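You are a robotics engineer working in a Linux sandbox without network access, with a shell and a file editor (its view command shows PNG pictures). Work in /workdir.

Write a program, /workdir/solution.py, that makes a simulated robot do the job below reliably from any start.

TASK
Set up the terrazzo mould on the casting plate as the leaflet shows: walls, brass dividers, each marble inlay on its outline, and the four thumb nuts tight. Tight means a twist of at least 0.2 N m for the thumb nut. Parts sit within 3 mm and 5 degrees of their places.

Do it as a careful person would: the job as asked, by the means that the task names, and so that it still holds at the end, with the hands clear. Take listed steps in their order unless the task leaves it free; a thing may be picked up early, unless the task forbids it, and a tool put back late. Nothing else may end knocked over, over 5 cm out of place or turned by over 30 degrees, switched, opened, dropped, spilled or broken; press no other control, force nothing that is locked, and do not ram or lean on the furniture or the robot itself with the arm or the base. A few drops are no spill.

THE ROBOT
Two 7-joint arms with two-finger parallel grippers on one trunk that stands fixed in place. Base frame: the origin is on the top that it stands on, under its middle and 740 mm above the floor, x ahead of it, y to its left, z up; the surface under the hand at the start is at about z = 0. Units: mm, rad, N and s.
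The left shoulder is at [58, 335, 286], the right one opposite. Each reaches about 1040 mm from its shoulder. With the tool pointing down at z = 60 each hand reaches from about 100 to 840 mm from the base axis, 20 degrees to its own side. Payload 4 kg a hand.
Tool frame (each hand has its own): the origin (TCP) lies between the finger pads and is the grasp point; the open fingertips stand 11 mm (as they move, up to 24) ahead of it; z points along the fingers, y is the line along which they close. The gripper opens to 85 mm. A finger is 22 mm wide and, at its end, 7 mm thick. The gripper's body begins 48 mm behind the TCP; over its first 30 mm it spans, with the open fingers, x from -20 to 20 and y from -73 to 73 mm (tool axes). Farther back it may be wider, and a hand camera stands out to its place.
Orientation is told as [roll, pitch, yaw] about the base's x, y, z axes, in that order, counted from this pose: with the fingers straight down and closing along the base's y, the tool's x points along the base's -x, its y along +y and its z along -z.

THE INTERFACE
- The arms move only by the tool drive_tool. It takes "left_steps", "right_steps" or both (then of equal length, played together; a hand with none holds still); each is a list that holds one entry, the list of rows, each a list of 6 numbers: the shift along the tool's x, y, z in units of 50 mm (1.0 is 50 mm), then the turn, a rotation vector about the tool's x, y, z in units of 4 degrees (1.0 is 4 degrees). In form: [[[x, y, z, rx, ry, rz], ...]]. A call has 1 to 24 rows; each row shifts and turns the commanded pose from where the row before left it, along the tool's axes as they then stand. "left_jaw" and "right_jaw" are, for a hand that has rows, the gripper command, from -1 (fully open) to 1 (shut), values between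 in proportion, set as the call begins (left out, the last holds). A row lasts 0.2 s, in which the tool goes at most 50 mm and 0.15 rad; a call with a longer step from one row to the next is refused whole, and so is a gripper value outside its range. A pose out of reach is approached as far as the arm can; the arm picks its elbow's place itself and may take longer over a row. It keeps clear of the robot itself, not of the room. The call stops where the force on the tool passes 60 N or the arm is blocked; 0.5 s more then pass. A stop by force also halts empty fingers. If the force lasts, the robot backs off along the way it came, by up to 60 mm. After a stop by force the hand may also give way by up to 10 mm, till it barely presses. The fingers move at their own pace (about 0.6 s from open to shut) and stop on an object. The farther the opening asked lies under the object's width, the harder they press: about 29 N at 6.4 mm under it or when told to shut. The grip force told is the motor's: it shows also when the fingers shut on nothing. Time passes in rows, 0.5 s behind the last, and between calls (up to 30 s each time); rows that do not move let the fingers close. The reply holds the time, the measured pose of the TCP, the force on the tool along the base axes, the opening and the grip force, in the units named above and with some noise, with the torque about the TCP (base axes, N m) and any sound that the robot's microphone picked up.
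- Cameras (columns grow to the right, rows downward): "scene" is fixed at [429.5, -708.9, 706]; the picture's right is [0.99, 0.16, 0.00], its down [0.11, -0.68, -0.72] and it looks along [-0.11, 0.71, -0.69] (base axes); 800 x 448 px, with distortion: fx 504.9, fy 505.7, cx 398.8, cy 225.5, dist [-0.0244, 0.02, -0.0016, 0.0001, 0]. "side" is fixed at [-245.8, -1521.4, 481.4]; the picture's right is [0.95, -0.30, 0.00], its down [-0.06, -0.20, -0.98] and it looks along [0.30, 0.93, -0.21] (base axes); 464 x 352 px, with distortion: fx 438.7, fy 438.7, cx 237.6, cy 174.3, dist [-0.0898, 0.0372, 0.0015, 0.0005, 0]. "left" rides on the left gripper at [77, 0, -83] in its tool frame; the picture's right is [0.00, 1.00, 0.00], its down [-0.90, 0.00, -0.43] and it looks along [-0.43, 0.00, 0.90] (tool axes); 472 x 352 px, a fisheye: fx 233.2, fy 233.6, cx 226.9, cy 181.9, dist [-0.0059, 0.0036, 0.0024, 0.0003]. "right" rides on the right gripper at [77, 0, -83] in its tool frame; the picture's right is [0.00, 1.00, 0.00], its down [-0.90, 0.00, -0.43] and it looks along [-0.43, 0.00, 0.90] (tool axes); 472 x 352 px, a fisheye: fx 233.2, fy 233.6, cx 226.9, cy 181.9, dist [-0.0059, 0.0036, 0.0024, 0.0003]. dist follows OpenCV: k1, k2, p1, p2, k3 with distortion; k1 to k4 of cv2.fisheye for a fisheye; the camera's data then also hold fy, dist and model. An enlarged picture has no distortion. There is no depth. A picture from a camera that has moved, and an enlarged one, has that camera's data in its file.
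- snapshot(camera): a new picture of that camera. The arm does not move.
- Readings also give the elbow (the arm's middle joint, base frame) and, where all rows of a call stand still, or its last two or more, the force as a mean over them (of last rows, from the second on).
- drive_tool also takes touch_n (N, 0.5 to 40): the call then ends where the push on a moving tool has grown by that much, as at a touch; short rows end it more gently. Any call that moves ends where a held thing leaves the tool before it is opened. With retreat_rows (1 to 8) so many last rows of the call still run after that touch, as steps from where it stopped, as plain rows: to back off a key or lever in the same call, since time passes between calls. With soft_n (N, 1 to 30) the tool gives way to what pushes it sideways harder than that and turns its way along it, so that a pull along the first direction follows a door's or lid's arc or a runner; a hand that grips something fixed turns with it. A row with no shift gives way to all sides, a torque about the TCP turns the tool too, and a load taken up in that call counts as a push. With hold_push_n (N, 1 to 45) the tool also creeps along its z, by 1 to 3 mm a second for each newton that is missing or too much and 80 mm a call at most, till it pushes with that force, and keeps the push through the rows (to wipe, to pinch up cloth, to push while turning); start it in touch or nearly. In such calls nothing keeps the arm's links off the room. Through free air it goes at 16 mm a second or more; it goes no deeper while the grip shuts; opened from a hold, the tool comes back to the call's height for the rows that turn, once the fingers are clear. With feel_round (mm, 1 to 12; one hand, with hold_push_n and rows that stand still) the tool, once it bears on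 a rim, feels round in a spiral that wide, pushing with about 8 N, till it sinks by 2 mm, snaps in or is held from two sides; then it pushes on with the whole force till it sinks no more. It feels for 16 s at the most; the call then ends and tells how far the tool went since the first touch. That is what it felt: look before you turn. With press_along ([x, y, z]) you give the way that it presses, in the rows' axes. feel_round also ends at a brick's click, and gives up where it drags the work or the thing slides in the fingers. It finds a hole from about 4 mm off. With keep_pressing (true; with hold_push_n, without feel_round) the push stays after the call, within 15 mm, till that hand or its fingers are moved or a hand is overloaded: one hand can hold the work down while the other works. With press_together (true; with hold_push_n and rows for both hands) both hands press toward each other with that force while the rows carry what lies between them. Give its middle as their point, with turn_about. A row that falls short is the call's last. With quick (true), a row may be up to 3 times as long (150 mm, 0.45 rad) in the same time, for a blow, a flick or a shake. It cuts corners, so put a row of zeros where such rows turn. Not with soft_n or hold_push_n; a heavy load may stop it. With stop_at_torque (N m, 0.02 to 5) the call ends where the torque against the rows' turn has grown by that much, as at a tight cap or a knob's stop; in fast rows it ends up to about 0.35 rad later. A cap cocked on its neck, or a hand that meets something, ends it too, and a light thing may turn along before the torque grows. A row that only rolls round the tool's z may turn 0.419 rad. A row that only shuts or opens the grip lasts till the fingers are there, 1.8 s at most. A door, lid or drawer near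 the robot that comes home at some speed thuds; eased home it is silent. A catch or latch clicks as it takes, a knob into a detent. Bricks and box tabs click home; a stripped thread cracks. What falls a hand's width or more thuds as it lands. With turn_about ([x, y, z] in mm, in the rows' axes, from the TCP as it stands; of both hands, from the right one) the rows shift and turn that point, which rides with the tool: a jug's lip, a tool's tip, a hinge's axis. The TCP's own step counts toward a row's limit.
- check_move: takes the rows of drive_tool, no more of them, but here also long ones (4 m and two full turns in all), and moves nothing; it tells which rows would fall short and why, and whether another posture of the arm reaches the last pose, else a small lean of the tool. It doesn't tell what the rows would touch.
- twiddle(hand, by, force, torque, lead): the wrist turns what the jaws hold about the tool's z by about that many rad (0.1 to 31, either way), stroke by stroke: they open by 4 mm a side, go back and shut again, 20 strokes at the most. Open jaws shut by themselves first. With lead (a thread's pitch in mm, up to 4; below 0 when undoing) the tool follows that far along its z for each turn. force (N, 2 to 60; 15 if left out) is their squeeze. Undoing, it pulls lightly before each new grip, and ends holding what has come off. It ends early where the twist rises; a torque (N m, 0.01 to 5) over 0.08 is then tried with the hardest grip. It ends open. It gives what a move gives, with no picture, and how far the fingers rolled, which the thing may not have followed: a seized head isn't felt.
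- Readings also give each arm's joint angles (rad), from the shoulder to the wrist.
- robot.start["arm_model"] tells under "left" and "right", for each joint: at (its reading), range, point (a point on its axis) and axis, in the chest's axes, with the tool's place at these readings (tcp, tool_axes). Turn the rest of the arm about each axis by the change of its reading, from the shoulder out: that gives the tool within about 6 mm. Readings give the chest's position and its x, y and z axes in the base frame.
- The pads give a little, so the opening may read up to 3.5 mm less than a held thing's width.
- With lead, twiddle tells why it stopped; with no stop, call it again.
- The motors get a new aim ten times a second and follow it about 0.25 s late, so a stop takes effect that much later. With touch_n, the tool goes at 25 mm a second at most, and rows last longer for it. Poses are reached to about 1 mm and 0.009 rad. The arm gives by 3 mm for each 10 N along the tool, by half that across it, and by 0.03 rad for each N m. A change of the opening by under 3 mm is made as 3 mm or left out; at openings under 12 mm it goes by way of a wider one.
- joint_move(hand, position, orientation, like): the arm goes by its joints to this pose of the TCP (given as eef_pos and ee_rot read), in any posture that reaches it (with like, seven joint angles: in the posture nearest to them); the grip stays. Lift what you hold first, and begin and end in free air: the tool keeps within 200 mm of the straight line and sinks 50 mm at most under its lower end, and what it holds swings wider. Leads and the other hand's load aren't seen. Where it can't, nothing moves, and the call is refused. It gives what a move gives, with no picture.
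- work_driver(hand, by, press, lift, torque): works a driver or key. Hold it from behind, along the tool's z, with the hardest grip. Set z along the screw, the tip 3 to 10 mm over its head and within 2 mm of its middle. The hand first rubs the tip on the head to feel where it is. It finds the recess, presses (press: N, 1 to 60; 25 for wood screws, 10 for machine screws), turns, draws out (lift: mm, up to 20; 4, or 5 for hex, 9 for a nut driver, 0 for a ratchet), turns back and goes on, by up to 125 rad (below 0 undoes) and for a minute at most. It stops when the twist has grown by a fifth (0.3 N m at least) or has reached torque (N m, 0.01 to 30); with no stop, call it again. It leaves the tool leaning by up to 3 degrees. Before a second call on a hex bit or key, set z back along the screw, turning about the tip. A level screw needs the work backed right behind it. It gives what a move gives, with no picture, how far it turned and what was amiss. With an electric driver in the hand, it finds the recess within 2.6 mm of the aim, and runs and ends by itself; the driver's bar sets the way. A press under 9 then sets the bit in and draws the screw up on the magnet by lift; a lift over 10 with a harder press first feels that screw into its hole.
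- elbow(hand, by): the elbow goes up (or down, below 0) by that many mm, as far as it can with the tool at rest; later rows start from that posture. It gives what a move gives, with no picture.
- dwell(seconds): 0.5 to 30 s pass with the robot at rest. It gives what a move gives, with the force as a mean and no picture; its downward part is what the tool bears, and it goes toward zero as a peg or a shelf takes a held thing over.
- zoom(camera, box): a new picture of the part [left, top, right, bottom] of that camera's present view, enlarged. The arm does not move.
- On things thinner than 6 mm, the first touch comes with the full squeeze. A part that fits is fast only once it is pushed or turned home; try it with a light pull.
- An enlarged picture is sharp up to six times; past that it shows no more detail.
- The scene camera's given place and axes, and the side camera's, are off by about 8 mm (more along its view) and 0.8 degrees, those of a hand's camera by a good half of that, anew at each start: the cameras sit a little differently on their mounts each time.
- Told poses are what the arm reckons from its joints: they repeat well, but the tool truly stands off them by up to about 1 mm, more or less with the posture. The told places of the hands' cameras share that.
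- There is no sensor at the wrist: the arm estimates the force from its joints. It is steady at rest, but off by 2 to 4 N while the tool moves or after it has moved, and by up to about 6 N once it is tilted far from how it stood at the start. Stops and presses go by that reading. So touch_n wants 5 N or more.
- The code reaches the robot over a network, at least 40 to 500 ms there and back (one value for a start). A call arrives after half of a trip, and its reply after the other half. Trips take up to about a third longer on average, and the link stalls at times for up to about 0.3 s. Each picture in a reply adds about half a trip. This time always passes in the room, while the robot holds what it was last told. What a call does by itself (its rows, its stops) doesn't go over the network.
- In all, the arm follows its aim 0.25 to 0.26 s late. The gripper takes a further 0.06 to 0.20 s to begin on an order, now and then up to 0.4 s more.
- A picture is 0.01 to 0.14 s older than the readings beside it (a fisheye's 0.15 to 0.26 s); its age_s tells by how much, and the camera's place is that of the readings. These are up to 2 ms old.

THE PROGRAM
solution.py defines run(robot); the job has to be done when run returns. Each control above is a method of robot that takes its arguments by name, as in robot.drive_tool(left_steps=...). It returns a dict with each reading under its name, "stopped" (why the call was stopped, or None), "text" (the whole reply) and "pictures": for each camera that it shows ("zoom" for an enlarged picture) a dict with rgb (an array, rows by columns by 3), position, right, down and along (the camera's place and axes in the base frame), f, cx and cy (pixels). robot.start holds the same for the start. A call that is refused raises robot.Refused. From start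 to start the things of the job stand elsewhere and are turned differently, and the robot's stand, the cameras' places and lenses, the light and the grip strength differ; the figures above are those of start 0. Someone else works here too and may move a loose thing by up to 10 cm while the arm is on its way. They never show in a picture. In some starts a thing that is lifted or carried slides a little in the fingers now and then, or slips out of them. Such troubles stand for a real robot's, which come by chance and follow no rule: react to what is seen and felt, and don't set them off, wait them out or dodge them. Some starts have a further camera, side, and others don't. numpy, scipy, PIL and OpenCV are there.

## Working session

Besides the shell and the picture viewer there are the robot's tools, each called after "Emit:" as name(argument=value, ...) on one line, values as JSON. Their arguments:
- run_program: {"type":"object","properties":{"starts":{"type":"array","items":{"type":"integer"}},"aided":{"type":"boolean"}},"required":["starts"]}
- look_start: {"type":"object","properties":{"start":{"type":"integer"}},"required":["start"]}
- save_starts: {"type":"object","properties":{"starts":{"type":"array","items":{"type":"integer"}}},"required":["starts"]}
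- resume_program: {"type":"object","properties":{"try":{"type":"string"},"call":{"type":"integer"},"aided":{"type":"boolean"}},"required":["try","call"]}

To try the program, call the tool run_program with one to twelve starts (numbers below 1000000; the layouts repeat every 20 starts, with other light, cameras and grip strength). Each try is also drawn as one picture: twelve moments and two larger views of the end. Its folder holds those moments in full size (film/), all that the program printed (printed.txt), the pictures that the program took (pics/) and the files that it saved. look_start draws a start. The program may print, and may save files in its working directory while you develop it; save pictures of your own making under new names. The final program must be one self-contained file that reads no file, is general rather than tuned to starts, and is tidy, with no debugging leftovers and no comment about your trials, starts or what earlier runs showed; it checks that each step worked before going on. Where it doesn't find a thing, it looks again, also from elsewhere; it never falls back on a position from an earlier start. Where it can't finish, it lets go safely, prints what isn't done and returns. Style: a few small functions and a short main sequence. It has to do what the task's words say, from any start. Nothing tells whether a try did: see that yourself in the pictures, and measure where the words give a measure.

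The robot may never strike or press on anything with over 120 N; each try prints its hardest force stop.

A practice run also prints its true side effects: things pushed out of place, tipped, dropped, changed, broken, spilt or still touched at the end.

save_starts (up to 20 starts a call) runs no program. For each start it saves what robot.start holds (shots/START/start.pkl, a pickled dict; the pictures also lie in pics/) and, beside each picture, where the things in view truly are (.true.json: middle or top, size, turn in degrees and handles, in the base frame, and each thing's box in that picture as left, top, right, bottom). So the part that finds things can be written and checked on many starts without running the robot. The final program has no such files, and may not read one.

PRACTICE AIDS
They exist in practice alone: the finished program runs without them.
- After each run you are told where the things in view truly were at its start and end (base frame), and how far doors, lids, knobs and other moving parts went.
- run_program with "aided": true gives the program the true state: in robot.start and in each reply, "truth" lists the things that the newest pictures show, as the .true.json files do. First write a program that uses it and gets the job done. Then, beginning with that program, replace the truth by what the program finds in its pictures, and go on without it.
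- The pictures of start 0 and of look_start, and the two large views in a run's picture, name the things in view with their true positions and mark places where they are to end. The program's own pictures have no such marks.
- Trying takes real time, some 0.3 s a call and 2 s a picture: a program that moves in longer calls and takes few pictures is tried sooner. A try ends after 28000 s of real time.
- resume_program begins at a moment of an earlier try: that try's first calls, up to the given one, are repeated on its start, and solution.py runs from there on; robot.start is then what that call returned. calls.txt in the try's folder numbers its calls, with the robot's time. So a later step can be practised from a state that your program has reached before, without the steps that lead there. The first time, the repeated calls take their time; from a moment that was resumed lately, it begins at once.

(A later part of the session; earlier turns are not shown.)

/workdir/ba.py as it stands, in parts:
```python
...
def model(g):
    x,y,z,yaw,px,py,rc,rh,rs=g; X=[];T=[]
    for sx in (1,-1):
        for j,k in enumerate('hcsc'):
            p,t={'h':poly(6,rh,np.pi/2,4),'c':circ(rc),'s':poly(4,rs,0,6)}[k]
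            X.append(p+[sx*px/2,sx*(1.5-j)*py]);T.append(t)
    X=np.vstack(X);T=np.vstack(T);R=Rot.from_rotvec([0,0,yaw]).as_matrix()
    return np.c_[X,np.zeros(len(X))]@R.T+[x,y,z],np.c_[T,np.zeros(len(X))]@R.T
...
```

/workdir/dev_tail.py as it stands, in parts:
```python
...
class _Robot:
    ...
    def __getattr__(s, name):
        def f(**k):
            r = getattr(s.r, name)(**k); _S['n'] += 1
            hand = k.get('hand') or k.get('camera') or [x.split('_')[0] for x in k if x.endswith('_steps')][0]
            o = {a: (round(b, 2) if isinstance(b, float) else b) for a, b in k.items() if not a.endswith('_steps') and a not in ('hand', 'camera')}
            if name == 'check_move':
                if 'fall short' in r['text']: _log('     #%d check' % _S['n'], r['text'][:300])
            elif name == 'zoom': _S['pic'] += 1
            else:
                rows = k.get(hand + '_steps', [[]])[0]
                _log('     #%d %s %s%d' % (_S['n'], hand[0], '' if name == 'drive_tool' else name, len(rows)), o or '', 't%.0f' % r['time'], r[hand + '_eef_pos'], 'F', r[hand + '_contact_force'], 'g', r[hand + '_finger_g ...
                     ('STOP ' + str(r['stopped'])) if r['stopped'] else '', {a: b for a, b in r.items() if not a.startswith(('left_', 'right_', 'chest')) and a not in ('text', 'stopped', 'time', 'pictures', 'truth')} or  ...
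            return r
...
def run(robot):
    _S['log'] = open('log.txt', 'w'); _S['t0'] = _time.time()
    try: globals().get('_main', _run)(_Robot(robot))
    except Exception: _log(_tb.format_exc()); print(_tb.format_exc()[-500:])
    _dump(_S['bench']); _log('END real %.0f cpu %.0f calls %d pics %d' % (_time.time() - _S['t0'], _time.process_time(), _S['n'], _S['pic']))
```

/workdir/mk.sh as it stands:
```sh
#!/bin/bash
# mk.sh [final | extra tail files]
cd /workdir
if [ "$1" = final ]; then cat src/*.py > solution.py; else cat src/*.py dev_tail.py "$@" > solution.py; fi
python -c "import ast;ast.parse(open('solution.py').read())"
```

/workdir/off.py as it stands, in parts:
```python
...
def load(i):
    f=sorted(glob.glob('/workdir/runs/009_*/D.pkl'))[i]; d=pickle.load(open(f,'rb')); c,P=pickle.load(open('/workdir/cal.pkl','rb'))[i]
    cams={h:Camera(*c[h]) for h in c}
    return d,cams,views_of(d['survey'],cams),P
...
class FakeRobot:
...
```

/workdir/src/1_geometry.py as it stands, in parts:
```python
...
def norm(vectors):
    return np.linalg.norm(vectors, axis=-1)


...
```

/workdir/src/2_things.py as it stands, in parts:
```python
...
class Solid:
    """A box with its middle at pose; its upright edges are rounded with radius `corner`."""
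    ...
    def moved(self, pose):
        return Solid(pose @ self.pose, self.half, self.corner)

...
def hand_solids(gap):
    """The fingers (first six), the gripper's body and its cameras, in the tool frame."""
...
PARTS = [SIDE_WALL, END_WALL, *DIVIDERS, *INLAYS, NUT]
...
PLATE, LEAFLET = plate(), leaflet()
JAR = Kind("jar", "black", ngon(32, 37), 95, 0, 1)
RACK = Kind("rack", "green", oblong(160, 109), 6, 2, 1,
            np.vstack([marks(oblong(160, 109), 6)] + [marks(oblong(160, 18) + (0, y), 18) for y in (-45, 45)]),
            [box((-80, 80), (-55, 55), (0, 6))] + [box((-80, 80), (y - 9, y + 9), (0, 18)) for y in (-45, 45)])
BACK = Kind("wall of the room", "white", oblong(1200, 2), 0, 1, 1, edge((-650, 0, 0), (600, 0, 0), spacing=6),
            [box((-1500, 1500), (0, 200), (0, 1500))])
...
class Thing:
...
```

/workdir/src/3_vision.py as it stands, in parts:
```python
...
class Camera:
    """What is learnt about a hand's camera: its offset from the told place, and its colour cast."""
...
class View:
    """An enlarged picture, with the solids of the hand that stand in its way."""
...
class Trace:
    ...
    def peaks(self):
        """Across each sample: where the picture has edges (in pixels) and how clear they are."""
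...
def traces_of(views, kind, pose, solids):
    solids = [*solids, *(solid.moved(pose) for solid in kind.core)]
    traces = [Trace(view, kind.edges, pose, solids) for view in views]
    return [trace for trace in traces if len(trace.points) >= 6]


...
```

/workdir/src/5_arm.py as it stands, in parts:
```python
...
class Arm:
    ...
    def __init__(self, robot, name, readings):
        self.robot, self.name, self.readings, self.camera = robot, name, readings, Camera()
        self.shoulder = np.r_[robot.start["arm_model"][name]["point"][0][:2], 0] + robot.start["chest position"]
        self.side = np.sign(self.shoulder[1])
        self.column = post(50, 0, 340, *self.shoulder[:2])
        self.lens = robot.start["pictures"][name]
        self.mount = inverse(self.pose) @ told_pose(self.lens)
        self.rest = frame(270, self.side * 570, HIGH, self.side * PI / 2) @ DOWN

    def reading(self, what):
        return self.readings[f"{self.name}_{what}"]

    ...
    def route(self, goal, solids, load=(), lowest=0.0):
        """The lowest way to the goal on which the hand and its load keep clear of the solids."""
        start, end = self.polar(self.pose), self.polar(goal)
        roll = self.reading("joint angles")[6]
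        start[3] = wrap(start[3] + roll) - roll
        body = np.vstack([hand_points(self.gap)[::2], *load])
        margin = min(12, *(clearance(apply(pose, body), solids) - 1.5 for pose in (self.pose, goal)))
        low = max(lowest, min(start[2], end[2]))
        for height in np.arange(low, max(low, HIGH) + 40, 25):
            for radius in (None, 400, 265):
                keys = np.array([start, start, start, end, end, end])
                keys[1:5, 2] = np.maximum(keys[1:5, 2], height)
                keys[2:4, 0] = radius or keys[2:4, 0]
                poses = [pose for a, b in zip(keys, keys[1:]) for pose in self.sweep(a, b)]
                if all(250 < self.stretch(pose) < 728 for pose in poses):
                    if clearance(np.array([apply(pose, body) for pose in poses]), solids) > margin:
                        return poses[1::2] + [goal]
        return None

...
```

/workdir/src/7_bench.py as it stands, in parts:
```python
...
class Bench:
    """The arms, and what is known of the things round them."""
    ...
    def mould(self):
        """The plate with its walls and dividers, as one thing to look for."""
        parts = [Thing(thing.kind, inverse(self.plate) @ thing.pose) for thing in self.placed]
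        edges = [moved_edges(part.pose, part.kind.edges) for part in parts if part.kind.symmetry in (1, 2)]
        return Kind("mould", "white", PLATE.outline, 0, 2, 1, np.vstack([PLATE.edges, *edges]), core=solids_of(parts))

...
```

Emit:
run_program(starts=[0,2])

```text
start 0: the program ran to its end; ended at 3 s after 1 calls; force stops 0; side effects: none; picture: runs/010_start0/film.png
truly, at the start (base frame, mm): side wall middle [379.0, 230.0, 14.0], turned -179.0 degrees; end wall middle [374.0, 435.0, 14.0], turned 167.0 degrees; side wall middle [389.0, 295.0, 14.0], turned -179.0 degrees; end wall middle [188.0, 465.0, 14.0], turned 68.0 degrees; long divider middle [369.0, -230.0, 18.0], turned 0.0 degrees; short divider middle [385.0, -270.0, 18.0], turned 0.0 degrees; short divider middle [385.0, -310.0, 18.0], turned 0.0 degrees; short divider middle [385.0, -350.0, 18.0], turned 0.0 degrees; round inlay middle [91.0, 84.0, 12.0], turned -120.0 degrees; round inlay middle [196.0, 297.0, 12.0], turned -168.0 degrees; square inlay middle [220.0, -1.0, 12.0], turned -170.0 degrees; square inlay middle [476.0, -180.0, 12.0], turned 85.0 degrees; round inlay middle [246.0, -281.0, 12.0], turned 109.0 degrees; round inlay middle [534.0, 166.0, 12.0], turned 52.0 degrees; hexagon inlay middle [145.0, -132.0, 12.0], turned 134.0 degrees; hexagon inlay middle [161.0, 132.0, 12.0], turned -43.0 degrees
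truly, at the end (base frame, mm): side wall middle [379.0, 230.0, 14.0], turned -179.0 degrees; end wall middle [374.0, 435.0, 14.0], turned 167.0 degrees; side wall middle [389.0, 295.0, 14.0], turned -179.0 degrees; end wall middle [188.0, 465.0, 14.0], turned 68.0 degrees; long divider middle [369.0, -230.0, 18.0], turned 0.0 degrees; short divider middle [385.0, -270.0, 18.0], turned 0.0 degrees; short divider middle [385.0, -310.0, 18.0], turned 0.0 degrees; short divider middle [385.0, -350.0, 18.0], turned 0.0 degrees; round inlay middle [91.0, 84.0, 12.0], turned -120.0 degrees; round inlay middle [196.0, 297.0, 12.0], turned -168.0 degrees; square inlay middle [220.0, -1.0, 12.0], turned -170.0 degrees; square inlay middle [476.0, -180.0, 12.0], turned 85.0 degrees; round inlay middle [246.0, -281.0, 12.0], turned 109.0 degrees; round inlay middle [534.0, 166.0, 12.0], turned 52.0 degrees; hexagon inlay middle [145.0, -132.0, 12.0], turned 134.0 degrees; hexagon inlay middle [161.0, 132.0, 12.0], turned -43.0 degrees
~~~~~~^^^^^^^
  File "solution.py", line 933, in park
    arm.travel(arm.rest, self.solids(), lowest=150 if self.furniture else HIGH)
    ~~~~~~~~~~^^^^^^^^^^^^^^^^^^^^^^^^^^^^^^^^^^^^^^^^^^^^^^^^^^^^^^^^^^^^^^^^^
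  File "solution.py", line 780, in travel
    self.follow(self.route(goal, solids, load, lowest))
    ~~~~~~~~~~~^^^^^^^^^^^^^^^^^^^^^^^^^^^^^^^^^^^^^^^^
  File "solution.py", line 777, in follow
    raise Trouble(stopped or "the arm fell short")
<run_path>.Trouble: the arm fell short

start 2: the program ran to its end; ended at 5 s after 2 calls; force stops 0; side effects: none; picture: runs/010_start2/film.png
truly, at the start (base frame, mm): side wall middle [354.0, 13.0, 14.0], turned -177.0 degrees; end wall middle [254.0, 160.0, 14.0], turned -161.0 degrees; side wall middle [345.0, 96.0, 14.0], turned -178.0 degrees; end wall middle [410.0, 342.0, 14.0], turned 63.0 degrees; long divider middle [385.0, -430.0, 18.0], turned 0.0 degrees; short divider middle [385.0, -470.0, 18.0], turned 0.0 degrees; short divider middle [385.0, -510.0, 18.0], turned 0.0 degrees; short divider middle [385.0, -550.0, 18.0], turned 0.0 degrees; round inlay middle [477.0, -393.0, 12.0], turned -109.0 degrees; round inlay middle [194.0, -158.0, 12.0], turned -114.0 degrees; square inlay middle [149.0, -426.0, 12.0], turned 139.0 degrees; square inlay middle [239.0, -310.0, 12.0], turned -79.0 degrees; round inlay middle [339.0, -384.0, 12.0], turned 126.0 degrees; round inlay middle [111.0, -247.0, 12.0], turned -92.0 degrees; hexagon inlay middle [142.0, -19.0, 12.0], turned -18.0 degrees; hexagon inlay middle [49.0, -431.0, 12.0], turned 7.0 degrees
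truly, at the end (base frame, mm): side wall middle [354.0, 13.0, 14.0], turned -177.0 degrees; end wall middle [254.0, 160.0, 14.0], turned -161.0 degrees; side wall middle [345.0, 96.0, 14.0], turned -178.0 degrees; end wall middle [410.0, 342.0, 14.0], turned 63.0 degrees; long divider middle [385.0, -430.0, 18.0], turned 0.0 degrees; short divider middle [385.0, -470.0, 18.0], turned 0.0 degrees; short divider middle [385.0, -510.0, 18.0], turned 0.0 degrees; short divider middle [385.0, -550.0, 18.0], turned 0.0 degrees; round inlay middle [477.0, -393.0, 12.0], turned -109.0 degrees; round inlay middle [194.0, -158.0, 12.0], turned -114.0 degrees; square inlay middle [149.0, -426.0, 12.0], turned 139.0 degrees; square inlay middle [239.0, -310.0, 12.0], turned -79.0 degrees; round inlay middle [339.0, -384.0, 12.0], turned 126.0 degrees; round inlay middle [111.0, -247.0, 12.0], turned -92.0 degrees; hexagon inlay middle [142.0, -19.0, 12.0], turned -18.0 degrees; hexagon inlay middle [49.0, -431.0, 12.0], turned 7.0 degrees
~~~~~~^^^^^^^
  File "solution.py", line 933, in park
    arm.travel(arm.rest, self.solids(), lowest=150 if self.furniture else HIGH)
    ~~~~~~~~~~^^^^^^^^^^^^^^^^^^^^^^^^^^^^^^^^^^^^^^^^^^^^^^^^^^^^^^^^^^^^^^^^^
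  File "solution.py", line 780, in travel
    self.follow(self.route(goal, solids, load, lowest))
    ~~~~~~~~~~~^^^^^^^^^^^^^^^^^^^^^^^^^^^^^^^^^^^^^^^^
  File "solution.py", line 777, in follow
    raise Trouble(stopped or "the arm fell short")
<run_path>.Trouble: the arm fell short
```

```bash
cd /workdir && head -3 runs/010_start0/log.txt runs/010_start2/log.txt | cut -c1-250; wc -l solution.py
```

```text
==> runs/010_start0/log.txt <==
     #1 r 17  t3 [388.0, -410.5, 338.4] F [0.3, -0.5, -0.7] g 85.2  {'right hand out of reach, approached as far as the arm can': 'row 9 (row 9: joint 6, 7 at its end (1 is at the shoulder); short by 8.0 mm and 0.017 rad)', "right joints allow a turn
Traceback (most recent call last):
  File "solution.py", line 1222, in run

==> runs/010_start2/log.txt <==
     #1 r 24  t4 [388.6, -511.9, 319.0] F [2.4, 0.0, 1.1] g 85.2  {'right hand out of reach, approached as far as the arm can': 'row 16 (row 16: joint 6, 7 at its end (1 is at the shoulder); short by 1.0 mm and 0.052 rad)', "right joints allow a turn
     #2 r 18  t5 [387.1, -512.9, 319.3] F [2.1, -0.3, 1.4] g 85.2  {'right hand out of reach, approached as far as the arm can': 'row 1 (row 1: joint 6, 7 at its end (1 is at the shoulder); short by 5.0 mm and 0.122 rad)', "right joints allow a turn 
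Traceback (most recent call last):
1224 solution.py
```

```bash
cd /workdir && python - <<'E'
s=open('src/5_arm.py').read()
s=s.replace('''        self.shoulder = np.r_[robot.start["arm_model"][name]["point"][0][:2], 0] + robot.start["chest position"]
''','''        model = robot.start["arm_model"][name]
        self.shoulder = np.r_[model["point"][0][:2], 0] + robot.start["chest position"]
        self.roll_sense = np.sign(np.dot(model["axis"][6], model["tool_axes"][2]))
''').replace('roll = self.reading("joint angles")[6]','roll = self.roll_sense * self.reading("joint angles")[6]')
open('src/5_arm.py','w').write(s)
s=open('dev_tail.py').read()
s=s.replace("print(_tb.format_exc()[-500:])","print(_tb.format_exc()[-120:])")
open('dev_tail.py','w').write(s)
E
./mk.sh
```

```text
(no output)
```

Emit:
run_program(starts=[0,2])

```text
start 0: the program ran to its end; ended at 491 s after 283 calls; force stops 0; side effects: tz black1 is still touched; picture: runs/011_start0/film.png
truly, at the start (base frame, mm): side wall middle [379.0, 230.0, 14.0], turned -179.0 degrees; end wall middle [374.0, 435.0, 14.0], turned 167.0 degrees; side wall middle [389.0, 295.0, 14.0], turned -179.0 degrees; end wall middle [188.0, 465.0, 14.0], turned 68.0 degrees; long divider middle [369.0, -230.0, 18.0], turned 0.0 degrees; short divider middle [385.0, -270.0, 18.0], turned 0.0 degrees; short divider middle [385.0, -310.0, 18.0], turned 0.0 degrees; short divider middle [385.0, -350.0, 18.0], turned 0.0 degrees; round inlay middle [91.0, 84.0, 12.0], turned -120.0 degrees; round inlay middle [196.0, 297.0, 12.0], turned -168.0 degrees; square inlay middle [220.0, -1.0, 12.0], turned -170.0 degrees; square inlay middle [476.0, -180.0, 12.0], turned 85.0 degrees; round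 inlay middle [246.0, -281.0, 12.0], turned 109.0 degrees; round inlay middle [534.0, 166.0, 12.0], turned 52.0 degrees; hexagon inlay middle [145.0, -132.0, 12.0], turned 134.0 degrees; hexagon inlay middle [161.0, 132.0, 12.0], turned -43.0 degrees
truly, at the end (base frame, mm): side wall middle [456.0, 0.0, 29.0], turned 90.0 degrees; end wall middle [384.0, -121.0, 29.0], turned 0.0 degrees; side wall middle [314.0, 0.0, 29.0], turned -90.0 degrees; end wall middle [387.0, 122.0, 29.0], turned 180.0 degrees; long divider middle [386.0, 0.0, 27.0], turned 89.0 degrees; short divider middle [386.0, -60.0, 44.0], turned 2.0 degrees; short divider middle [386.0, 0.0, 27.0], turned 0.0 degrees; short divider middle [391.0, 58.0, 41.0], turned -180.0 degrees; round inlay middle [91.0, 84.0, 12.0], turned -120.0 degrees; round inlay middle [196.0, 297.0, 12.0], turned -168.0 degrees; square inlay middle [220.0, -1.0, 12.0], turned -170.0 degrees; square inlay middle [476.0, -180.0, 12.0], turned 85.0 degrees; round inlay middle [246.0, -281.0, 12.0], turned 109.0 degrees; round inlay middle [534.0, 166.0, 12.0], turned 52.0 degrees; hexagon inlay middle [145.0, -132.0, 12.0], turned 134.0 degrees; hexagon inlay middle [162.0, 130.0, 42.0], turned -42.0 degrees
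  raise Trouble(f"no room to set down the {kind.name}")
<run_path>.Trouble: no room to set down the black hexagon inlay

start 2: the program ran to its end; ended at 534 s after 263 calls; force stops 0; side effects: tz black0 is still touched; picture: runs/011_start2/film.png
truly, at the start (base frame, mm): side wall middle [354.0, 13.0, 14.0], turned -177.0 degrees; end wall middle [254.0, 160.0, 14.0], turned -161.0 degrees; side wall middle [345.0, 96.0, 14.0], turned -178.0 degrees; end wall middle [410.0, 342.0, 14.0], turned 63.0 degrees; long divider middle [385.0, -430.0, 18.0], turned 0.0 degrees; short divider middle [385.0, -470.0, 18.0], turned 0.0 degrees; short divider middle [385.0, -510.0, 18.0], turned 0.0 degrees; short divider middle [385.0, -550.0, 18.0], turned 0.0 degrees; round inlay middle [477.0, -393.0, 12.0], turned -109.0 degrees; round inlay middle [194.0, -158.0, 12.0], turned -114.0 degrees; square inlay middle [149.0, -426.0, 12.0], turned 139.0 degrees; square inlay middle [239.0, -310.0, 12.0], turned -79.0 degrees; round inlay middle [339.0, -384.0, 12.0], turned 126.0 degrees; round inlay middle [111.0, -247.0, 12.0], turned -92.0 degrees; hexagon inlay middle [142.0, -19.0, 12.0], turned -18.0 degrees; hexagon inlay middle [49.0, -431.0, 12.0], turned 7.0 degrees
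truly, at the end (base frame, mm): side wall middle [315.0, -200.0, 29.0], turned -90.0 degrees; end wall middle [387.0, -322.0, 29.0], turned 0.0 degrees; side wall middle [456.0, -200.0, 29.0], turned 90.0 degrees; end wall middle [393.0, -77.0, 44.0], turned 177.0 degrees; long divider middle [386.0, -200.0, 27.0], turned -90.0 degrees; short divider middle [386.0, -200.0, 27.0], turned 0.0 degrees; short divider middle [386.0, -259.0, 27.0], turned 0.0 degrees; short divider middle [383.0, -142.0, 41.0], turned 0.0 degrees; round inlay middle [477.0, -393.0, 12.0], turned -109.0 degrees; round inlay middle [194.0, -158.0, 12.0], turned -114.0 degrees; square inlay middle [149.0, -426.0, 12.0], turned 139.0 degrees; square inlay middle [239.0, -310.0, 12.0], turned -79.0 degrees; round inlay middle [339.0, -384.0, 12.0], turned 126.0 degrees; round inlay middle [111.0, -247.0, 12.0], turned -92.0 degrees; hexagon inlay middle [142.0, -18.0, 43.0], turned -18.0 degrees; hexagon inlay middle [49.0, -431.0, 12.0], turned 7.0 degrees
  raise Trouble(f"no room to set down the {kind.name}")
<run_path>.Trouble: no room to set down the black hexagon inlay
```

```bash
cd /workdir && sed -n '/^PUT side/,$p' runs/011_start0/log.txt | cut -c1-260 | awk 'NR<=42'; echo ....; grep -E "^PUT|STOP|fit|plan|END|TROU" runs/011_start0/log.txt | tail -n +10 | cut -c1-230
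```

```text
PUT side wall [0.0, -70.0, 0.0, 0.0, 0.0, 0.0] call 63 real 168
  approach
  plan left c1.1 off0 d18 p0 r0 o39  [387.3, 294.7, -0.0, 0.0, 0.0, -179.6]
     #65 l 1 {'left_jaw': -0.18} t144 [402.5, 1.2, 200.6] F [-0.4, 0.1, 0.3] g 50.4  {"left joints allow a turn about the tool's z of": [1.745, -6.283]}
     #66 l 24  t150 [386.6, 295.7, 176.7] F [2.4, 0.5, -1.4] g 50.4  {"left joints allow a turn about the tool's z of": [4.538, -2.793]}
     #67 l 2  t150 [386.4, 295.1, 177.0] F [2.4, -0.2, -1.5] g 50.4  {"left joints allow a turn about the tool's z of": [4.538, -2.793]}
     #68 l 2  t152 [386.9, 294.5, 175.3] F [2.0, 0.5, -0.9] g 50.4  {"left joints allow a turn about the tool's z of": [4.538, -2.793]}
    fit [69] side wall 0.81 [387.2, 294.5, -0.0, 0.0, 0.0, -179.6] d [0.1, 0.1, 0.0, 0.0, 0.0, -0.0]
    fit [69] side wall 0.54 [387.2, 294.8, -0.0, -0.0, -0.0, 0.3] d [-0.1, 0.1, -0.0, 0.0, -0.0, -0.1]
    fit [69] side wall 0.86 [377.5, 229.6, -0.0, 0.0, 0.0, -179.3] d [1.2, -0.2, 0.0, 0.0, 0.0, -0.1]
    fit [69] side wall 0.52 [377.6, 229.5, -0.0, -0.0, -0.0, 0.8] d [-1.1, 0.1, -0.0, -0.0, -0.0, -0.0]
    fit [69] end wall 0.78 [373.3, 433.4, -0.0, -0.0, 0.0, 166.3] d [-0.4, 0.4, 0.0, -0.0, 0.0, 0.0]
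    fit [69] end wall 0.72 [373.4, 433.4, -0.0, 0.0, -0.0, -13.7] d [0.6, -0.4, -0.0, 0.0, -0.0, 0.0]
    fit [69] blue round inlay 0.81 [532.1, 165.6, -0.0, -0.0, -0.0, 0.0] d [-1.3, 0.3, -0.0, -0.0, -0.0, 0.0]
    fit [69] green round inlay 0.82 [195.9, 296.8, -0.0, 0.0, -0.0, -0.0] d [0.4, -0.1, -0.0, -0.0, -0.0, 0.0]
    fit [69] thumb nut 0.93 [350.9, 179.4, -0.0, -0.0, -0.0, 0.0] d [-0.9, 0.8, -0.0, 0.0, -0.0, 0.0]
  plan left c1.1 off0 d18 p0 r0 o39  [387.2, 294.5, -0.0, 0.0, 0.0, -179.6]
  pick
     #71 l 1 {'left_jaw': 0.08} t154 [387.0, 294.5, 175.4] F [1.4, 0.4, -1.2] g 39.2  {"left joints allow a turn about the tool's z of": [4.538, -2.793]}
     #72 l 5  t155 [387.7, 293.5, 60.2] F [1.0, 0.8, 2.3] g 39.2  {"left joints allow a turn about the tool's z of": [4.538, -4.189]}
     #73 l 2  t156 [387.5, 294.5, 60.4] F [1.3, 1.0, 2.2] g 39.2  {"left joints allow a turn about the tool's z of": [4.538, -4.189]}
    settled [-0.3, -0.0, 0.1, -0.1, 0.1, 0.1]
     #74 l 10 {'touch_n': 7.0} t159 [387.4, 294.5, 32.9] F [0.6, -1.4, 1.9] g 39.2  {"left joints allow a turn about the tool's z of": [4.538, -4.189]}
     #75 l 2  t160 [387.4, 294.6, 33.0] F [0.6, -1.0, 2.0] g 39.2  {"left joints allow a turn about the tool's z of": [4.538, -4.189]}
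    settled [-0.2, 0.1, -0.7, 0.2, -0.3, -0.3]
     #76 l 1 {'left_jaw': 1.0} t161 [387.6, 294.6, 33.8] F [-0.2, -1.1, 1.6] g 24.0  {"left joints allow a turn about the tool's z of": [4.538, -4.189]}
     #77 l 5  t163 [387.1, 294.7, 60.3] F [1.2, -0.4, 0.3] g 24.0  {"left joints allow a turn about the tool's z of": [4.538, -4.189]}
  set_in
     #78 l 24  t168 [314.2, 0.4, 110.1] F [1.3, -0.8, -1.6] g 24.0  {"left joints allow a turn about the tool's z of": [6.283, -1.571]}
     #79 l 2  t170 [314.4, 0.1, 110.9] F [1.6, -0.6, -1.6] g 24.0  {"left joints allow a turn about the tool's z of": [6.283, -1.571]}
     #80 l 2  t171 [314.5, -0.6, 110.1] F [1.7, -0.8, -1.3] g 24.0  {"left joints allow a turn about the tool's z of": [6.283, -1.571]}
    fit [81] side wall 0.71 [314.1, -0.4, 75.5, 0.9, -0.0, -89.6] d [-0.2, -0.4, -0.9, 0.9, -0.0, 0.1]
    fit [81] mould 0.83 [383.2, -0.5, 16.1, -0.0, 0.5, -89.9] d [0.2, -1.7, 0.1, -0.0, 0.5, 0.1]
     #82 l 2  t172 [314.2, -0.4, 97.6] F [1.7, -0.9, -0.9] g 24.0  {"left joints allow a turn about the tool's z of": [6.283, -1.571]}
     #83 l 2  t173 [314.1, -1.3, 96.0] F [1.8, -0.8, -1.4] g 24.0  {"left joints allow a turn about the tool's z of": [6.283, -1.571]}
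    settled [0.1, 0.1, -0.7, 0.3, 0.0, -0.1]
     #84 l 24 {'touch_n': 7.0} t179 [314.7, -0.9, 51.0] F [4.4, -1.2, -0.8] g 24.0  {"left joints allow a turn about the tool's z of": [6.283, -1.571]}
     #85 l 2 {'touch_n': 7.0} t180 [314.7, -1.2, 49.2] F [4.4, -0.8, -0.1] g 24.0  {"left joints allow a turn about the tool's z of": [6.283, -1.571]}
     #86 l 1 {'left_jaw': 0.34} t181 [313.6, -1.3, 49.1] F [0.9, -1.0, 0.2] g 28.4  {"left joints allow a turn about the tool's z of": [6.283, -1.571]}
     #87 l 4  t182 [313.8, -1.4, 110.3] F [0.5, -1.2, -0.6] g 28.4  {"left joints allow a turn about the tool's z of": [6.283, -1.571]}
PUT side wall [0.0, 70.0, 0.0, 0.0, 0.0, 180.0] call 88 real 242
  approach
....
    fit [69] green round inlay 0.82 [195.9, 296.8, -0.0, 0.0, -0.0, -0.0] d [0.4, -0.1, -0.0, -0.0, -0.0, 0.0]
    fit [69] thumb nut 0.93 [350.9, 179.4, -0.0, -0.0, -0.0, 0.0] d [-0.9, 0.8, -0.0, 0.0, -0.0, 0.0]
  plan left c1.1 off0 d18 p0 r0 o39  [387.2, 294.5, -0.0, 0.0, 0.0, -179.6]
    fit [81] side wall 0.71 [314.1, -0.4, 75.5, 0.9, -0.0, -89.6] d [-0.2, -0.4, -0.9, 0.9, -0.0, 0.1]
    fit [81] mould 0.83 [383.2, -0.5, 16.1, -0.0, 0.5, -89.9] d [0.2, -1.7, 0.1, -0.0, 0.5, 0.1]
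PUT side wall [0.0, 70.0, 0.0, 0.0, 0.0, 180.0] call 88 real 242
  plan left c0.5 off0 d18 p0 r0 o39  [377.5, 229.6, -0.0, 0.0, 0.0, -179.3]
    fit [93] side wall 0.84 [378.2, 229.8, -0.0, 0.0, 0.0, -179.3] d [-0.7, -0.2, 0.0, 0.0, 0.0, 0.0]
    fit [93] side wall 0.53 [378.3, 230.0, -0.0, -0.0, -0.0, 0.7] d [0.8, 0.5, -0.0, 0.0, -0.0, -0.0]
    fit [93] blue round inlay 0.67 [532.5, 165.8, -0.0, -0.0, -0.0, 0.0] d [0.4, 0.3, -0.0, 0.0, -0.0, 0.0]
    fit [93] red square inlay 0.73 [218.9, 0.3, -0.0, -0.0, 0.0, 12.2] d [-1.1, 1.4, -0.0, -0.0, 0.0, -4.0]
    fit [93] thumb nut 0.87 [351.3, 179.6, -0.0, -0.0, -0.0, 0.0] d [0.4, 0.1, -0.0, 0.0, -0.0, 0.0]
  plan left c0.5 off0 d18 p0 r0 o39  [378.2, 229.8, -0.0, 0.0, 0.0, -179.3]
    fit [103] side wall 0.69 [454.4, -1.1, 76.0, 0.5, 0.2, 89.9] d [-1.5, 0.7, -1.2, 0.5, 0.3, -0.0]
    fit [103] mould 0.85 [385.1, -0.1, 16.3, 0.2, -0.4, -90.0] d [-0.3, 0.2, 0.3, 0.2, -0.4, 0.0]
     #108 l 24 {'touch_n': 7.0} t215 [454.8, 1.5, 50.1] F [-0.7, -0.6, -1.4] g 24.0 STOP stopped in row 24 (left hand): the force on the tool changed by as much as was asked; the commanded pose now lies on the row's line, as far a
PUT end wall [121.0, 0.0, 0.0, 0.0, 0.0, 90.0] call 111 real 292
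  plan left c0.5 off0 d18 p0 r0 o25  [373.3, 433.4, -0.0, -0.0, 0.0, 166.3]
    fit [116] end wall 0.80 [372.8, 434.2, 0.0, -0.0, 0.0, 166.5] d [0.6, -0.7, -0.0, 0.0, 0.0, 0.1]
    fit [116] end wall 0.69 [372.7, 434.3, 0.0, 0.0, -0.0, -13.6] d [-0.8, 0.8, -0.0, 0.0, -0.0, 0.1]
  plan left c0.5 off0 d18 p0 r0 o25  [372.8, 434.2, 0.0, -0.0, 0.0, 166.5]
    fit [128] end wall 0.76 [383.7, -122.1, 63.8, 0.4, 0.2, -0.1] d [-1.2, -0.7, -0.8, 0.3, 0.3, -0.3]
    fit [128] mould 0.87 [384.2, -1.5, 16.2, -0.0, -0.6, -90.2] d [1.2, -0.7, 0.2, -0.0, -0.6, -0.2]
PUT end wall [-121.0, 0.0, 0.0, 0.0, 0.0, -90.0] call 134 real 343
  plan left c9.8 off19 d18 p-15 r0 o25 RELAY [196.6, 461.3, -0.0, -0.0, -0.0, 68.0]
    fit [140] end wall 0.45 [196.3, 460.0, -0.0, -0.0, -0.0, 67.5] d [-1.3, -0.2, 0.0, 0.0, -0.0, -0.5]
    fit [140] end wall 0.42 [196.4, 460.0, -0.0, 0.0, 0.0, -112.5] d [1.3, 0.2, 0.0, 0.0, 0.0, -0.4]
  plan left c9.8 off19 d18 p-15 r0 o25 RELAY [187.2, 464.7, 0.0, -0.0, -0.0, 67.6]
    fit [149] end wall 0.80 [187.4, 464.2, 0.0, -0.0, -0.0, 67.5] d [-0.4, -0.4, 0.0, -0.0, -0.0, -0.1]
    fit [149] end wall 0.67 [187.4, 464.2, 0.0, 0.0, 0.0, -112.5] d [0.4, 0.4, -0.0, 0.0, 0.0, -0.1]
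  plan left c9.9 off19 d18 p-15 r0 o25 RELAY [187.4, 464.2, 0.0, -0.0, -0.0, 67.5]
     #159 l 10 {'touch_n': 7.0} t294 [293.2, 341.7, 33.1] F [0.6, 0.3, 1.8] g 10.0 STOP stopped in row 8 (left hand): the force on the tool changed by as much as was asked; the commanded pose now lies on the row's line, as far alo
  plan right c2.6 off-20 d18 p0 r0 o25  [280.0, 320.0, 0.0, 0.0, 0.0, 60.0]
    fit [168] green round inlay 0.72 [197.2, 295.1, -0.0, 0.0, -0.0, -0.0] d [1.3, -1.7, -0.0, 0.0, 0.0, -0.0]
    fit [168] end wall 0.85 [282.7, 320.5, -0.0, 0.0, -0.0, 59.9] d [1.8, -2.1, -0.0, 0.0, -0.0, -0.1]
    fit [168] end wall 0.70 [282.6, 320.4, -0.0, -0.0, 0.0, -120.1] d [-1.7, 2.1, -0.0, -0.0, 0.0, -0.1]
  plan right c2.7 off-20 d18 p0 r0 o25  [282.7, 320.5, -0.0, 0.0, -0.0, 59.9]
    fit [178] end wall 0.81 [385.1, 121.1, 64.8, 2.4, -0.8, -179.5] d [-0.5, 0.1, 0.6, 2.5, -0.9, 0.3]
    fit [178] mould 0.88 [386.3, 1.3, 16.1, -0.3, 0.7, -89.9] d [-1.6, 1.5, 0.1, -0.3, 0.7, 0.1]
PUT long divider [0.0, 0.0, 0.0, 0.0, 0.0, 0.0] call 183 real 436
  plan right c0.5 off0 d18 p0 r0 o18  [370.5, -229.7, 6.0, -0.0, -0.0, 0.1]
    fit [189] long divider 0.88 [368.5, -230.0, 6.0, -0.0, -0.0, -0.0] d [-2.0, -0.3, 0.0, -0.0, -0.0, -0.1]
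    fit [189] short divider 0.89 [385.7, -350.2, 6.0, -0.0, -0.0, 0.0] d [-1.5, -0.2, 0.0, -0.0, 0.0, -0.2]
    fit [189] short divider 0.90 [386.3, -310.4, 6.0, -0.0, -0.0, -0.0] d [-0.6, -0.3, -0.0, -0.0, 0.0, -0.2]
    fit [189] short divider 0.89 [386.2, -270.5, 6.0, -0.0, -0.0, 0.1] d [-0.6, -0.3, -0.0, 0.0, 0.0, -0.1]
    fit [189] red square inlay 0.81 [475.3, -180.1, -0.0, -0.0, -0.0, 84.5] d [-0.2, 2.5, -0.0, -0.0, -0.0, 0.1]
  plan right c0.5 off0 d18 p0 r0 o18  [368.5, -230.0, 6.0, -0.0, -0.0, -0.0]
    fit [204] long divider 0.83 [387.5, -7.1, 65.9, -0.0, 8.3, 90.1] d [-6.8, -2.6, 1.8, 0.2, 8.4, 0.3]
    fit [204] mould 0.91 [386.8, -1.1, 15.1, -0.3, 0.3, -89.9] d [0.7, 1.9, -0.9, -0.3, 0.3, 0.1]
     #207 r 19 {'touch_n': 7.0} t376 [384.5, 1.4, 59.0] F [0.2, -1.1, 1.0] g 2.8 STOP stopped in row 12 (right hand): the force on the tool changed by as much as was asked; the commanded pose now lies on the row's line, as far alo
PUT short divider [-58.0, 0.0, 0.0, 0.0, 0.0, 90.0] call 210 real 482
  plan right c0.9 off20 d18 p0 r0 o18  [385.7, -350.2, 6.0, -0.0, -0.0, 0.0]
    fit [215] short divider 0.92 [385.5, -351.2, 6.0, -0.0, -0.0, 0.2] d [-0.2, -1.0, 0.0, 0.0, 0.0, 0.2]
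    fit [215] short divider 0.78 [385.4, -311.4, 6.0, 0.0, -0.0, 0.3] d [-0.9, -1.0, 0.0, 0.0, 0.0, 0.3]
    fit [215] short divider 0.79 [385.4, -271.3, 6.0, 0.0, -0.0, 0.2] d [-0.8, -0.9, 0.0, 0.0, -0.0, 0.1]
  plan right c0.9 off20 d18 p0 r0 o18  [385.5, -351.2, 6.0, -0.0, -0.0, 0.2]
    fit [225] short divider 0.82 [380.2, 59.0, 60.7, -1.0, -0.2, -179.8] d [4.9, -1.2, -3.5, -0.8, -0.0, 0.1]
    fit [225] mould 0.58 [386.6, 0.7, 15.6, 0.3, -0.1, -89.8] d [-1.0, 1.7, -0.4, 0.3, -0.1, 0.2]
     #228 r 20 {'touch_n': 7.0} t412 [370.6, 57.9, 53.3] F [-1.2, -2.2, 1.8] g 2.8 STOP stopped in row 19 (right hand): the force on the tool changed by as much as was asked; the commanded pose now lies on the row's line, as far a
PUT short divider [0.0, 0.0, 0.0, 0.0, 0.0, 90.0] call 231 real 544
  plan right c0.9 off20 d18 p0 r0 o18  [385.4, -311.4, 6.0, 0.0, -0.0, 0.3]
    fit [237] short divider 0.93 [385.6, -311.2, 6.0, 0.0, 0.0, 0.1] d [0.2, 0.2, 0.0, 0.0, 0.0, -0.2]
    fit [237] short divider 0.81 [385.5, -271.3, 6.0, 0.0, -0.0, 0.2] d [0.1, 0.1, 0.0, 0.0, 0.0, 0.0]
  plan right c0.9 off20 d18 p0 r0 o18  [385.6, -311.2, 6.0, 0.0, 0.0, 0.1]
    fit [246] short divider 0.71 [383.2, -1.5, 64.2, 0.4, 2.9, 0.3] d [-1.9, -2.0, -0.0, 0.5, 3.1, 0.2]
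    fit [246] mould 0.61 [385.0, -1.2, 14.2, -0.6, 0.3, -90.0] d [0.9, 0.1, -1.8, -0.6, 0.3, 0.0]
     #249 r 19 {'touch_n': 7.0} t446 [406.2, 0.6, 44.5] F [0.2, -1.0, 1.4] g 2.8 STOP stopped in row 19 (right hand): the force on the tool changed by as much as was asked; the commanded pose now lies on the row's line, as far alo
PUT short divider [58.0, 0.0, 0.0, 0.0, 0.0, 90.0] call 252 real 603
  plan right c0.9 off20 d18 p0 r0 o18  [385.5, -271.3, 6.0, 0.0, -0.0, 0.2]
    fit [257] short divider 0.93 [385.7, -271.2, 6.0, 0.0, 0.0, 0.2] d [0.2, 0.0, 0.0, 0.0, 0.0, -0.1]
  plan right c1.1 off20 d18 p0 r0 o18  [385.7, -271.2, 6.0, 0.0, 0.0, 0.2]
    fit [266] short divider 0.59 [383.2, -57.9, 68.3, 0.5, 3.7, -2.4] d [-1.4, 0.1, 3.8, 0.8, 4.1, -2.1]
    fit [266] mould 0.72 [385.3, -1.6, 15.3, -0.3, 0.4, -89.8] d [1.3, 0.4, -0.7, -0.3, 0.4, 0.2]
     #268 r 20 {'touch_n': 7.0} t473 [404.8, -58.9, 56.3] F [0.3, -1.6, 0.4] g 2.8 STOP stopped in row 13 (right hand): the force on the tool changed by as much as was asked; the commanded pose now lies on the row's line, as far a
PUT black hexagon inlay [-87.0, 29.0, 0.0, 0.0, 0.0, 0.0] call 271 real 654
  plan right c8.2 off0 d18 p0 r0 o41 RELAY [160.3, 132.1, -0.0, 0.0, -0.0, 18.7]
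    fit [276] black hexagon inlay 0.74 [161.6, 130.4, -0.0, 0.0, 0.0, 18.5] d [0.6, -2.0, 0.0, 0.0, 0.0, -0.1]
  plan right c8.2 off0 d18 p0 r0 o41 RELAY [161.6, 130.4, -0.0, 0.0, 0.0, 18.5]
  TROUBLE in put : no room to set down the black hexagon inlay
    set_down(bench, arm, kind, held, free_spot(bench.arms, arm, kind, plan.grip, target, bench.solids()))
END real 746 cpu 126 calls 283 pics 53
```

View /workdir/runs/011_start0/film.png

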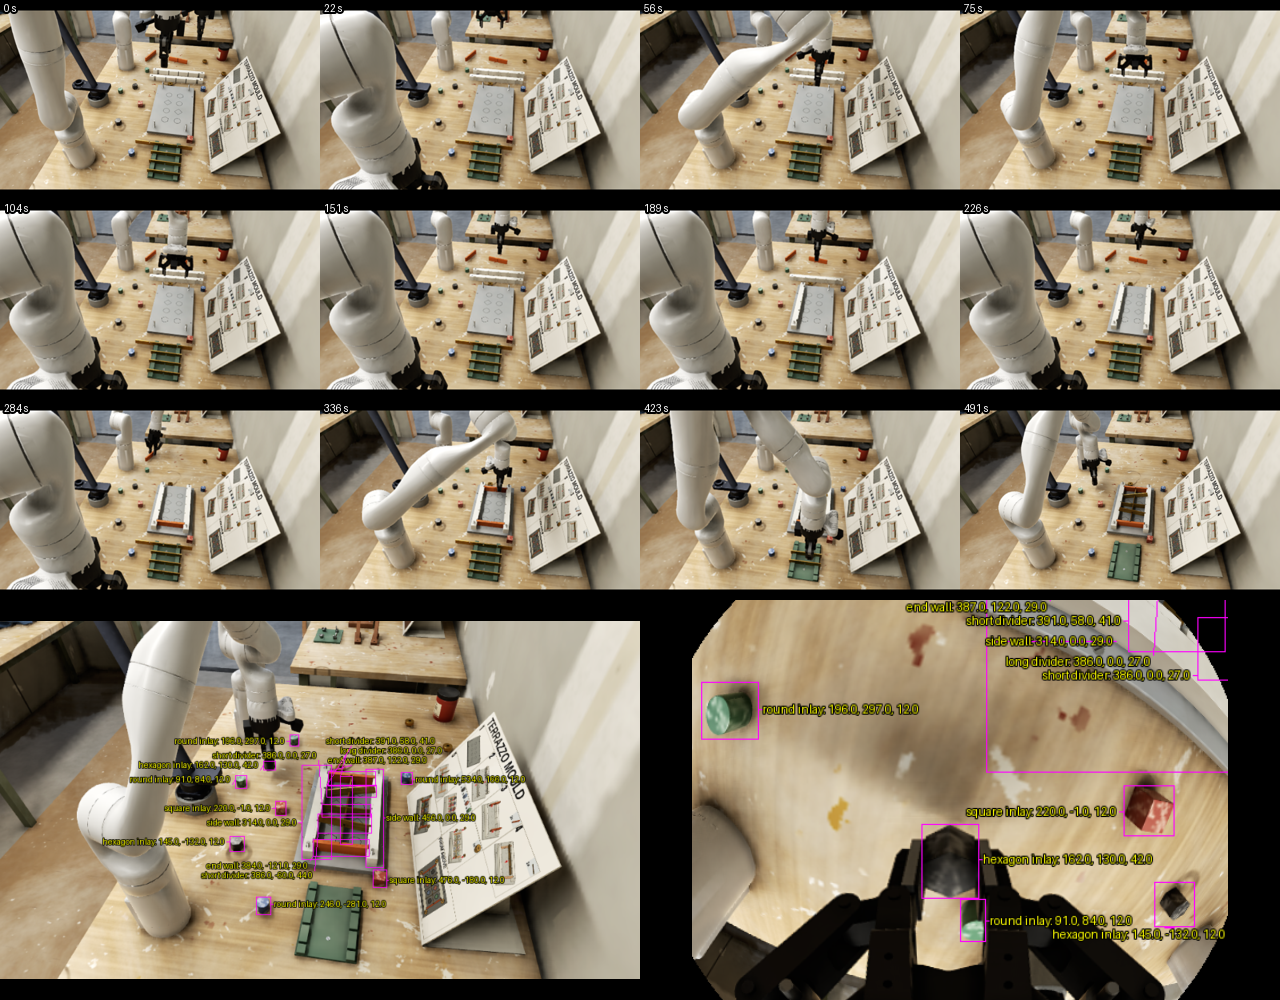

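```bash
cd /workdir && cat >> off.py <<'E'
def stream(fn):
    out=[]
    with open(fn,'rb') as f:
        while True:
            try: out.append(pickle.load(f))
            except EOFError: return out
KINDS={k.name:k for k in PARTS+[PLATE,RACK,JAR,LEAFLET,BACK]}
class Run:
    def __init__(s,tag):
        s.dir=glob.glob('/workdir/runs/'+tag.replace('_','_start'))[0]; s.raw={v['n']:v for v in stream(s.dir+'/views.pkl')}; s.states=stream(s.dir+'/states.pkl')
        try: s.fits=stream(s.dir+'/fits.pkl')
        except FileNotFoundError: s.fits=[]
        s.cams={h:Camera(*c) for h,c in s.states[-1]['cams'].items()}
    def view(s,n):
        r=s.raw[n]; T=r['told']
        v=View(dict(rgb=cv2.imdecode(r['jpg'],1),f=r['f'],cx=r['c'][0],cy=r['c'][1],right=T[:3,0],down=T[:3,1],along=T[:3,2],position=T[:3,3]),s.cams[r['hand']],[x.moved(r['tcp']) for x in hand_solids(r['gap'])])
        v.tcp,v.n,v.gap,v.arm=r['tcp'],n,r['gap'],r['hand']; return v
    def bench(s,n):
        st=[x for x in s.states if x['n']<=n][-1]; b=Bench(FakeRobot()); b.plate=st['plate']
        for a in b.arms: a.camera=s.cams[a.name]
        for k in ('furniture','loose','placed'): setattr(b,k,[Thing(KINDS[n],p) for n,p in st[k]])
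        return b
    def overlay(s,n,scale=1):
        v=s.view(n); F=[f for f in s.fits if n in f['views']]; im=None
        base=np.clip(v.rgb,0,255).astype(np.uint8)[...,::-1]; im=cv2.resize(base,None,fx=scale,fy=scale,interpolation=cv2.INTER_CUBIC)
        for f in F:
            if any(g['kind']==f['kind'] and g['score']>f['score'] and norm(g['pose'][:3,3]-f['pose'][:3,3])<10 for g in F): continue
            k=KINDS.get(f['kind']) or s.bench(n).mould()
            for tr in traces_of([v],k,f['pose'],[Solid(*x) for x in f['solids']]):
                w,c=tr.peaks(); q=(c*(abs(w)<1.2)).max(1)
                for p,g in zip((tr.pixels+.5)*scale-.5,q): cv2.circle(im,tuple(np.round(p).astype(int)),0 if scale<1.5 else 1,(0,255,0) if g>.5 else (255,0,255),-1)
        cv2.putText(im,str(n),(4,16),0,.6,(0,0,255),2); return im
E
cat > ov.py <<'E'
from off import *
r=Run(sys.argv[1]); ns=list(map(int,sys.argv[2:])); c=min(len(ns),2 if len(ns)<=4 else 3 if len(ns)<=9 else 4)
cv2.imwrite('v/a.png',mosaic([r.overlay(n,{1:2,2:1.8,3:1.25,4:1}[c]) for n in ns],c))
E
python - <<'E'
s=open('/workdir/dev_tail.py').read()
s=s.replace("not a.startswith(('left_', 'right_', 'chest'))","not a.startswith(('left_', 'right_', 'chest')) and 'joints allow' not in a").replace("('STOP ' + str(r['stopped']))","('STOP ' + str(r['stopped']).replace('the force on the tool changed by as much as was asked', 'touch').split('; the commanded pose')[0][8:])")
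open('/workdir/dev_tail.py','w').write(s)
E
grep -m1 STOP runs/011_start0/log.txt; python ov.py 011_0 81 128 178 204 225 246 266 209 270
```

```text
     #108 l 24 {'touch_n': 7.0} t215 [454.8, 1.5, 50.1] F [-0.7, -0.6, -1.4] g 24.0 STOP stopped in row 24 (left hand): the force on the tool changed by as much as was asked; the commanded pose now lies on the row's line, as far along as the tool got {"left joints allow a turn about the tool's z of": [3.142, -4.712], 'stopped in row 24 (left hand)': "the force on the tool changed by as much as was asked; the commanded pose now lies on the row's line, as far along as the tool got"}Traceback (most recent call last):
  File "/workdir/ov.py", line 3, in <module>
    cv2.imwrite('v/a.png',mosaic([r.overlay(n,{1:2,2:1.8,3:1.25,4:1}[c]) for n in ns],c))
                                  ~~~~~~~~~^^^^^^^^^^^^^^^^^^^^^^^^^^^^^
  File "/workdir/off.py", line 62, in overlay
    v=s.view(n); F=[f for f in s.fits if n in f['views']]; im=None
  File "/workdir/off.py", line 53, in view
    r=s.raw[n]; T=r['told']
      ~~~~~^^^
KeyError: 209
```

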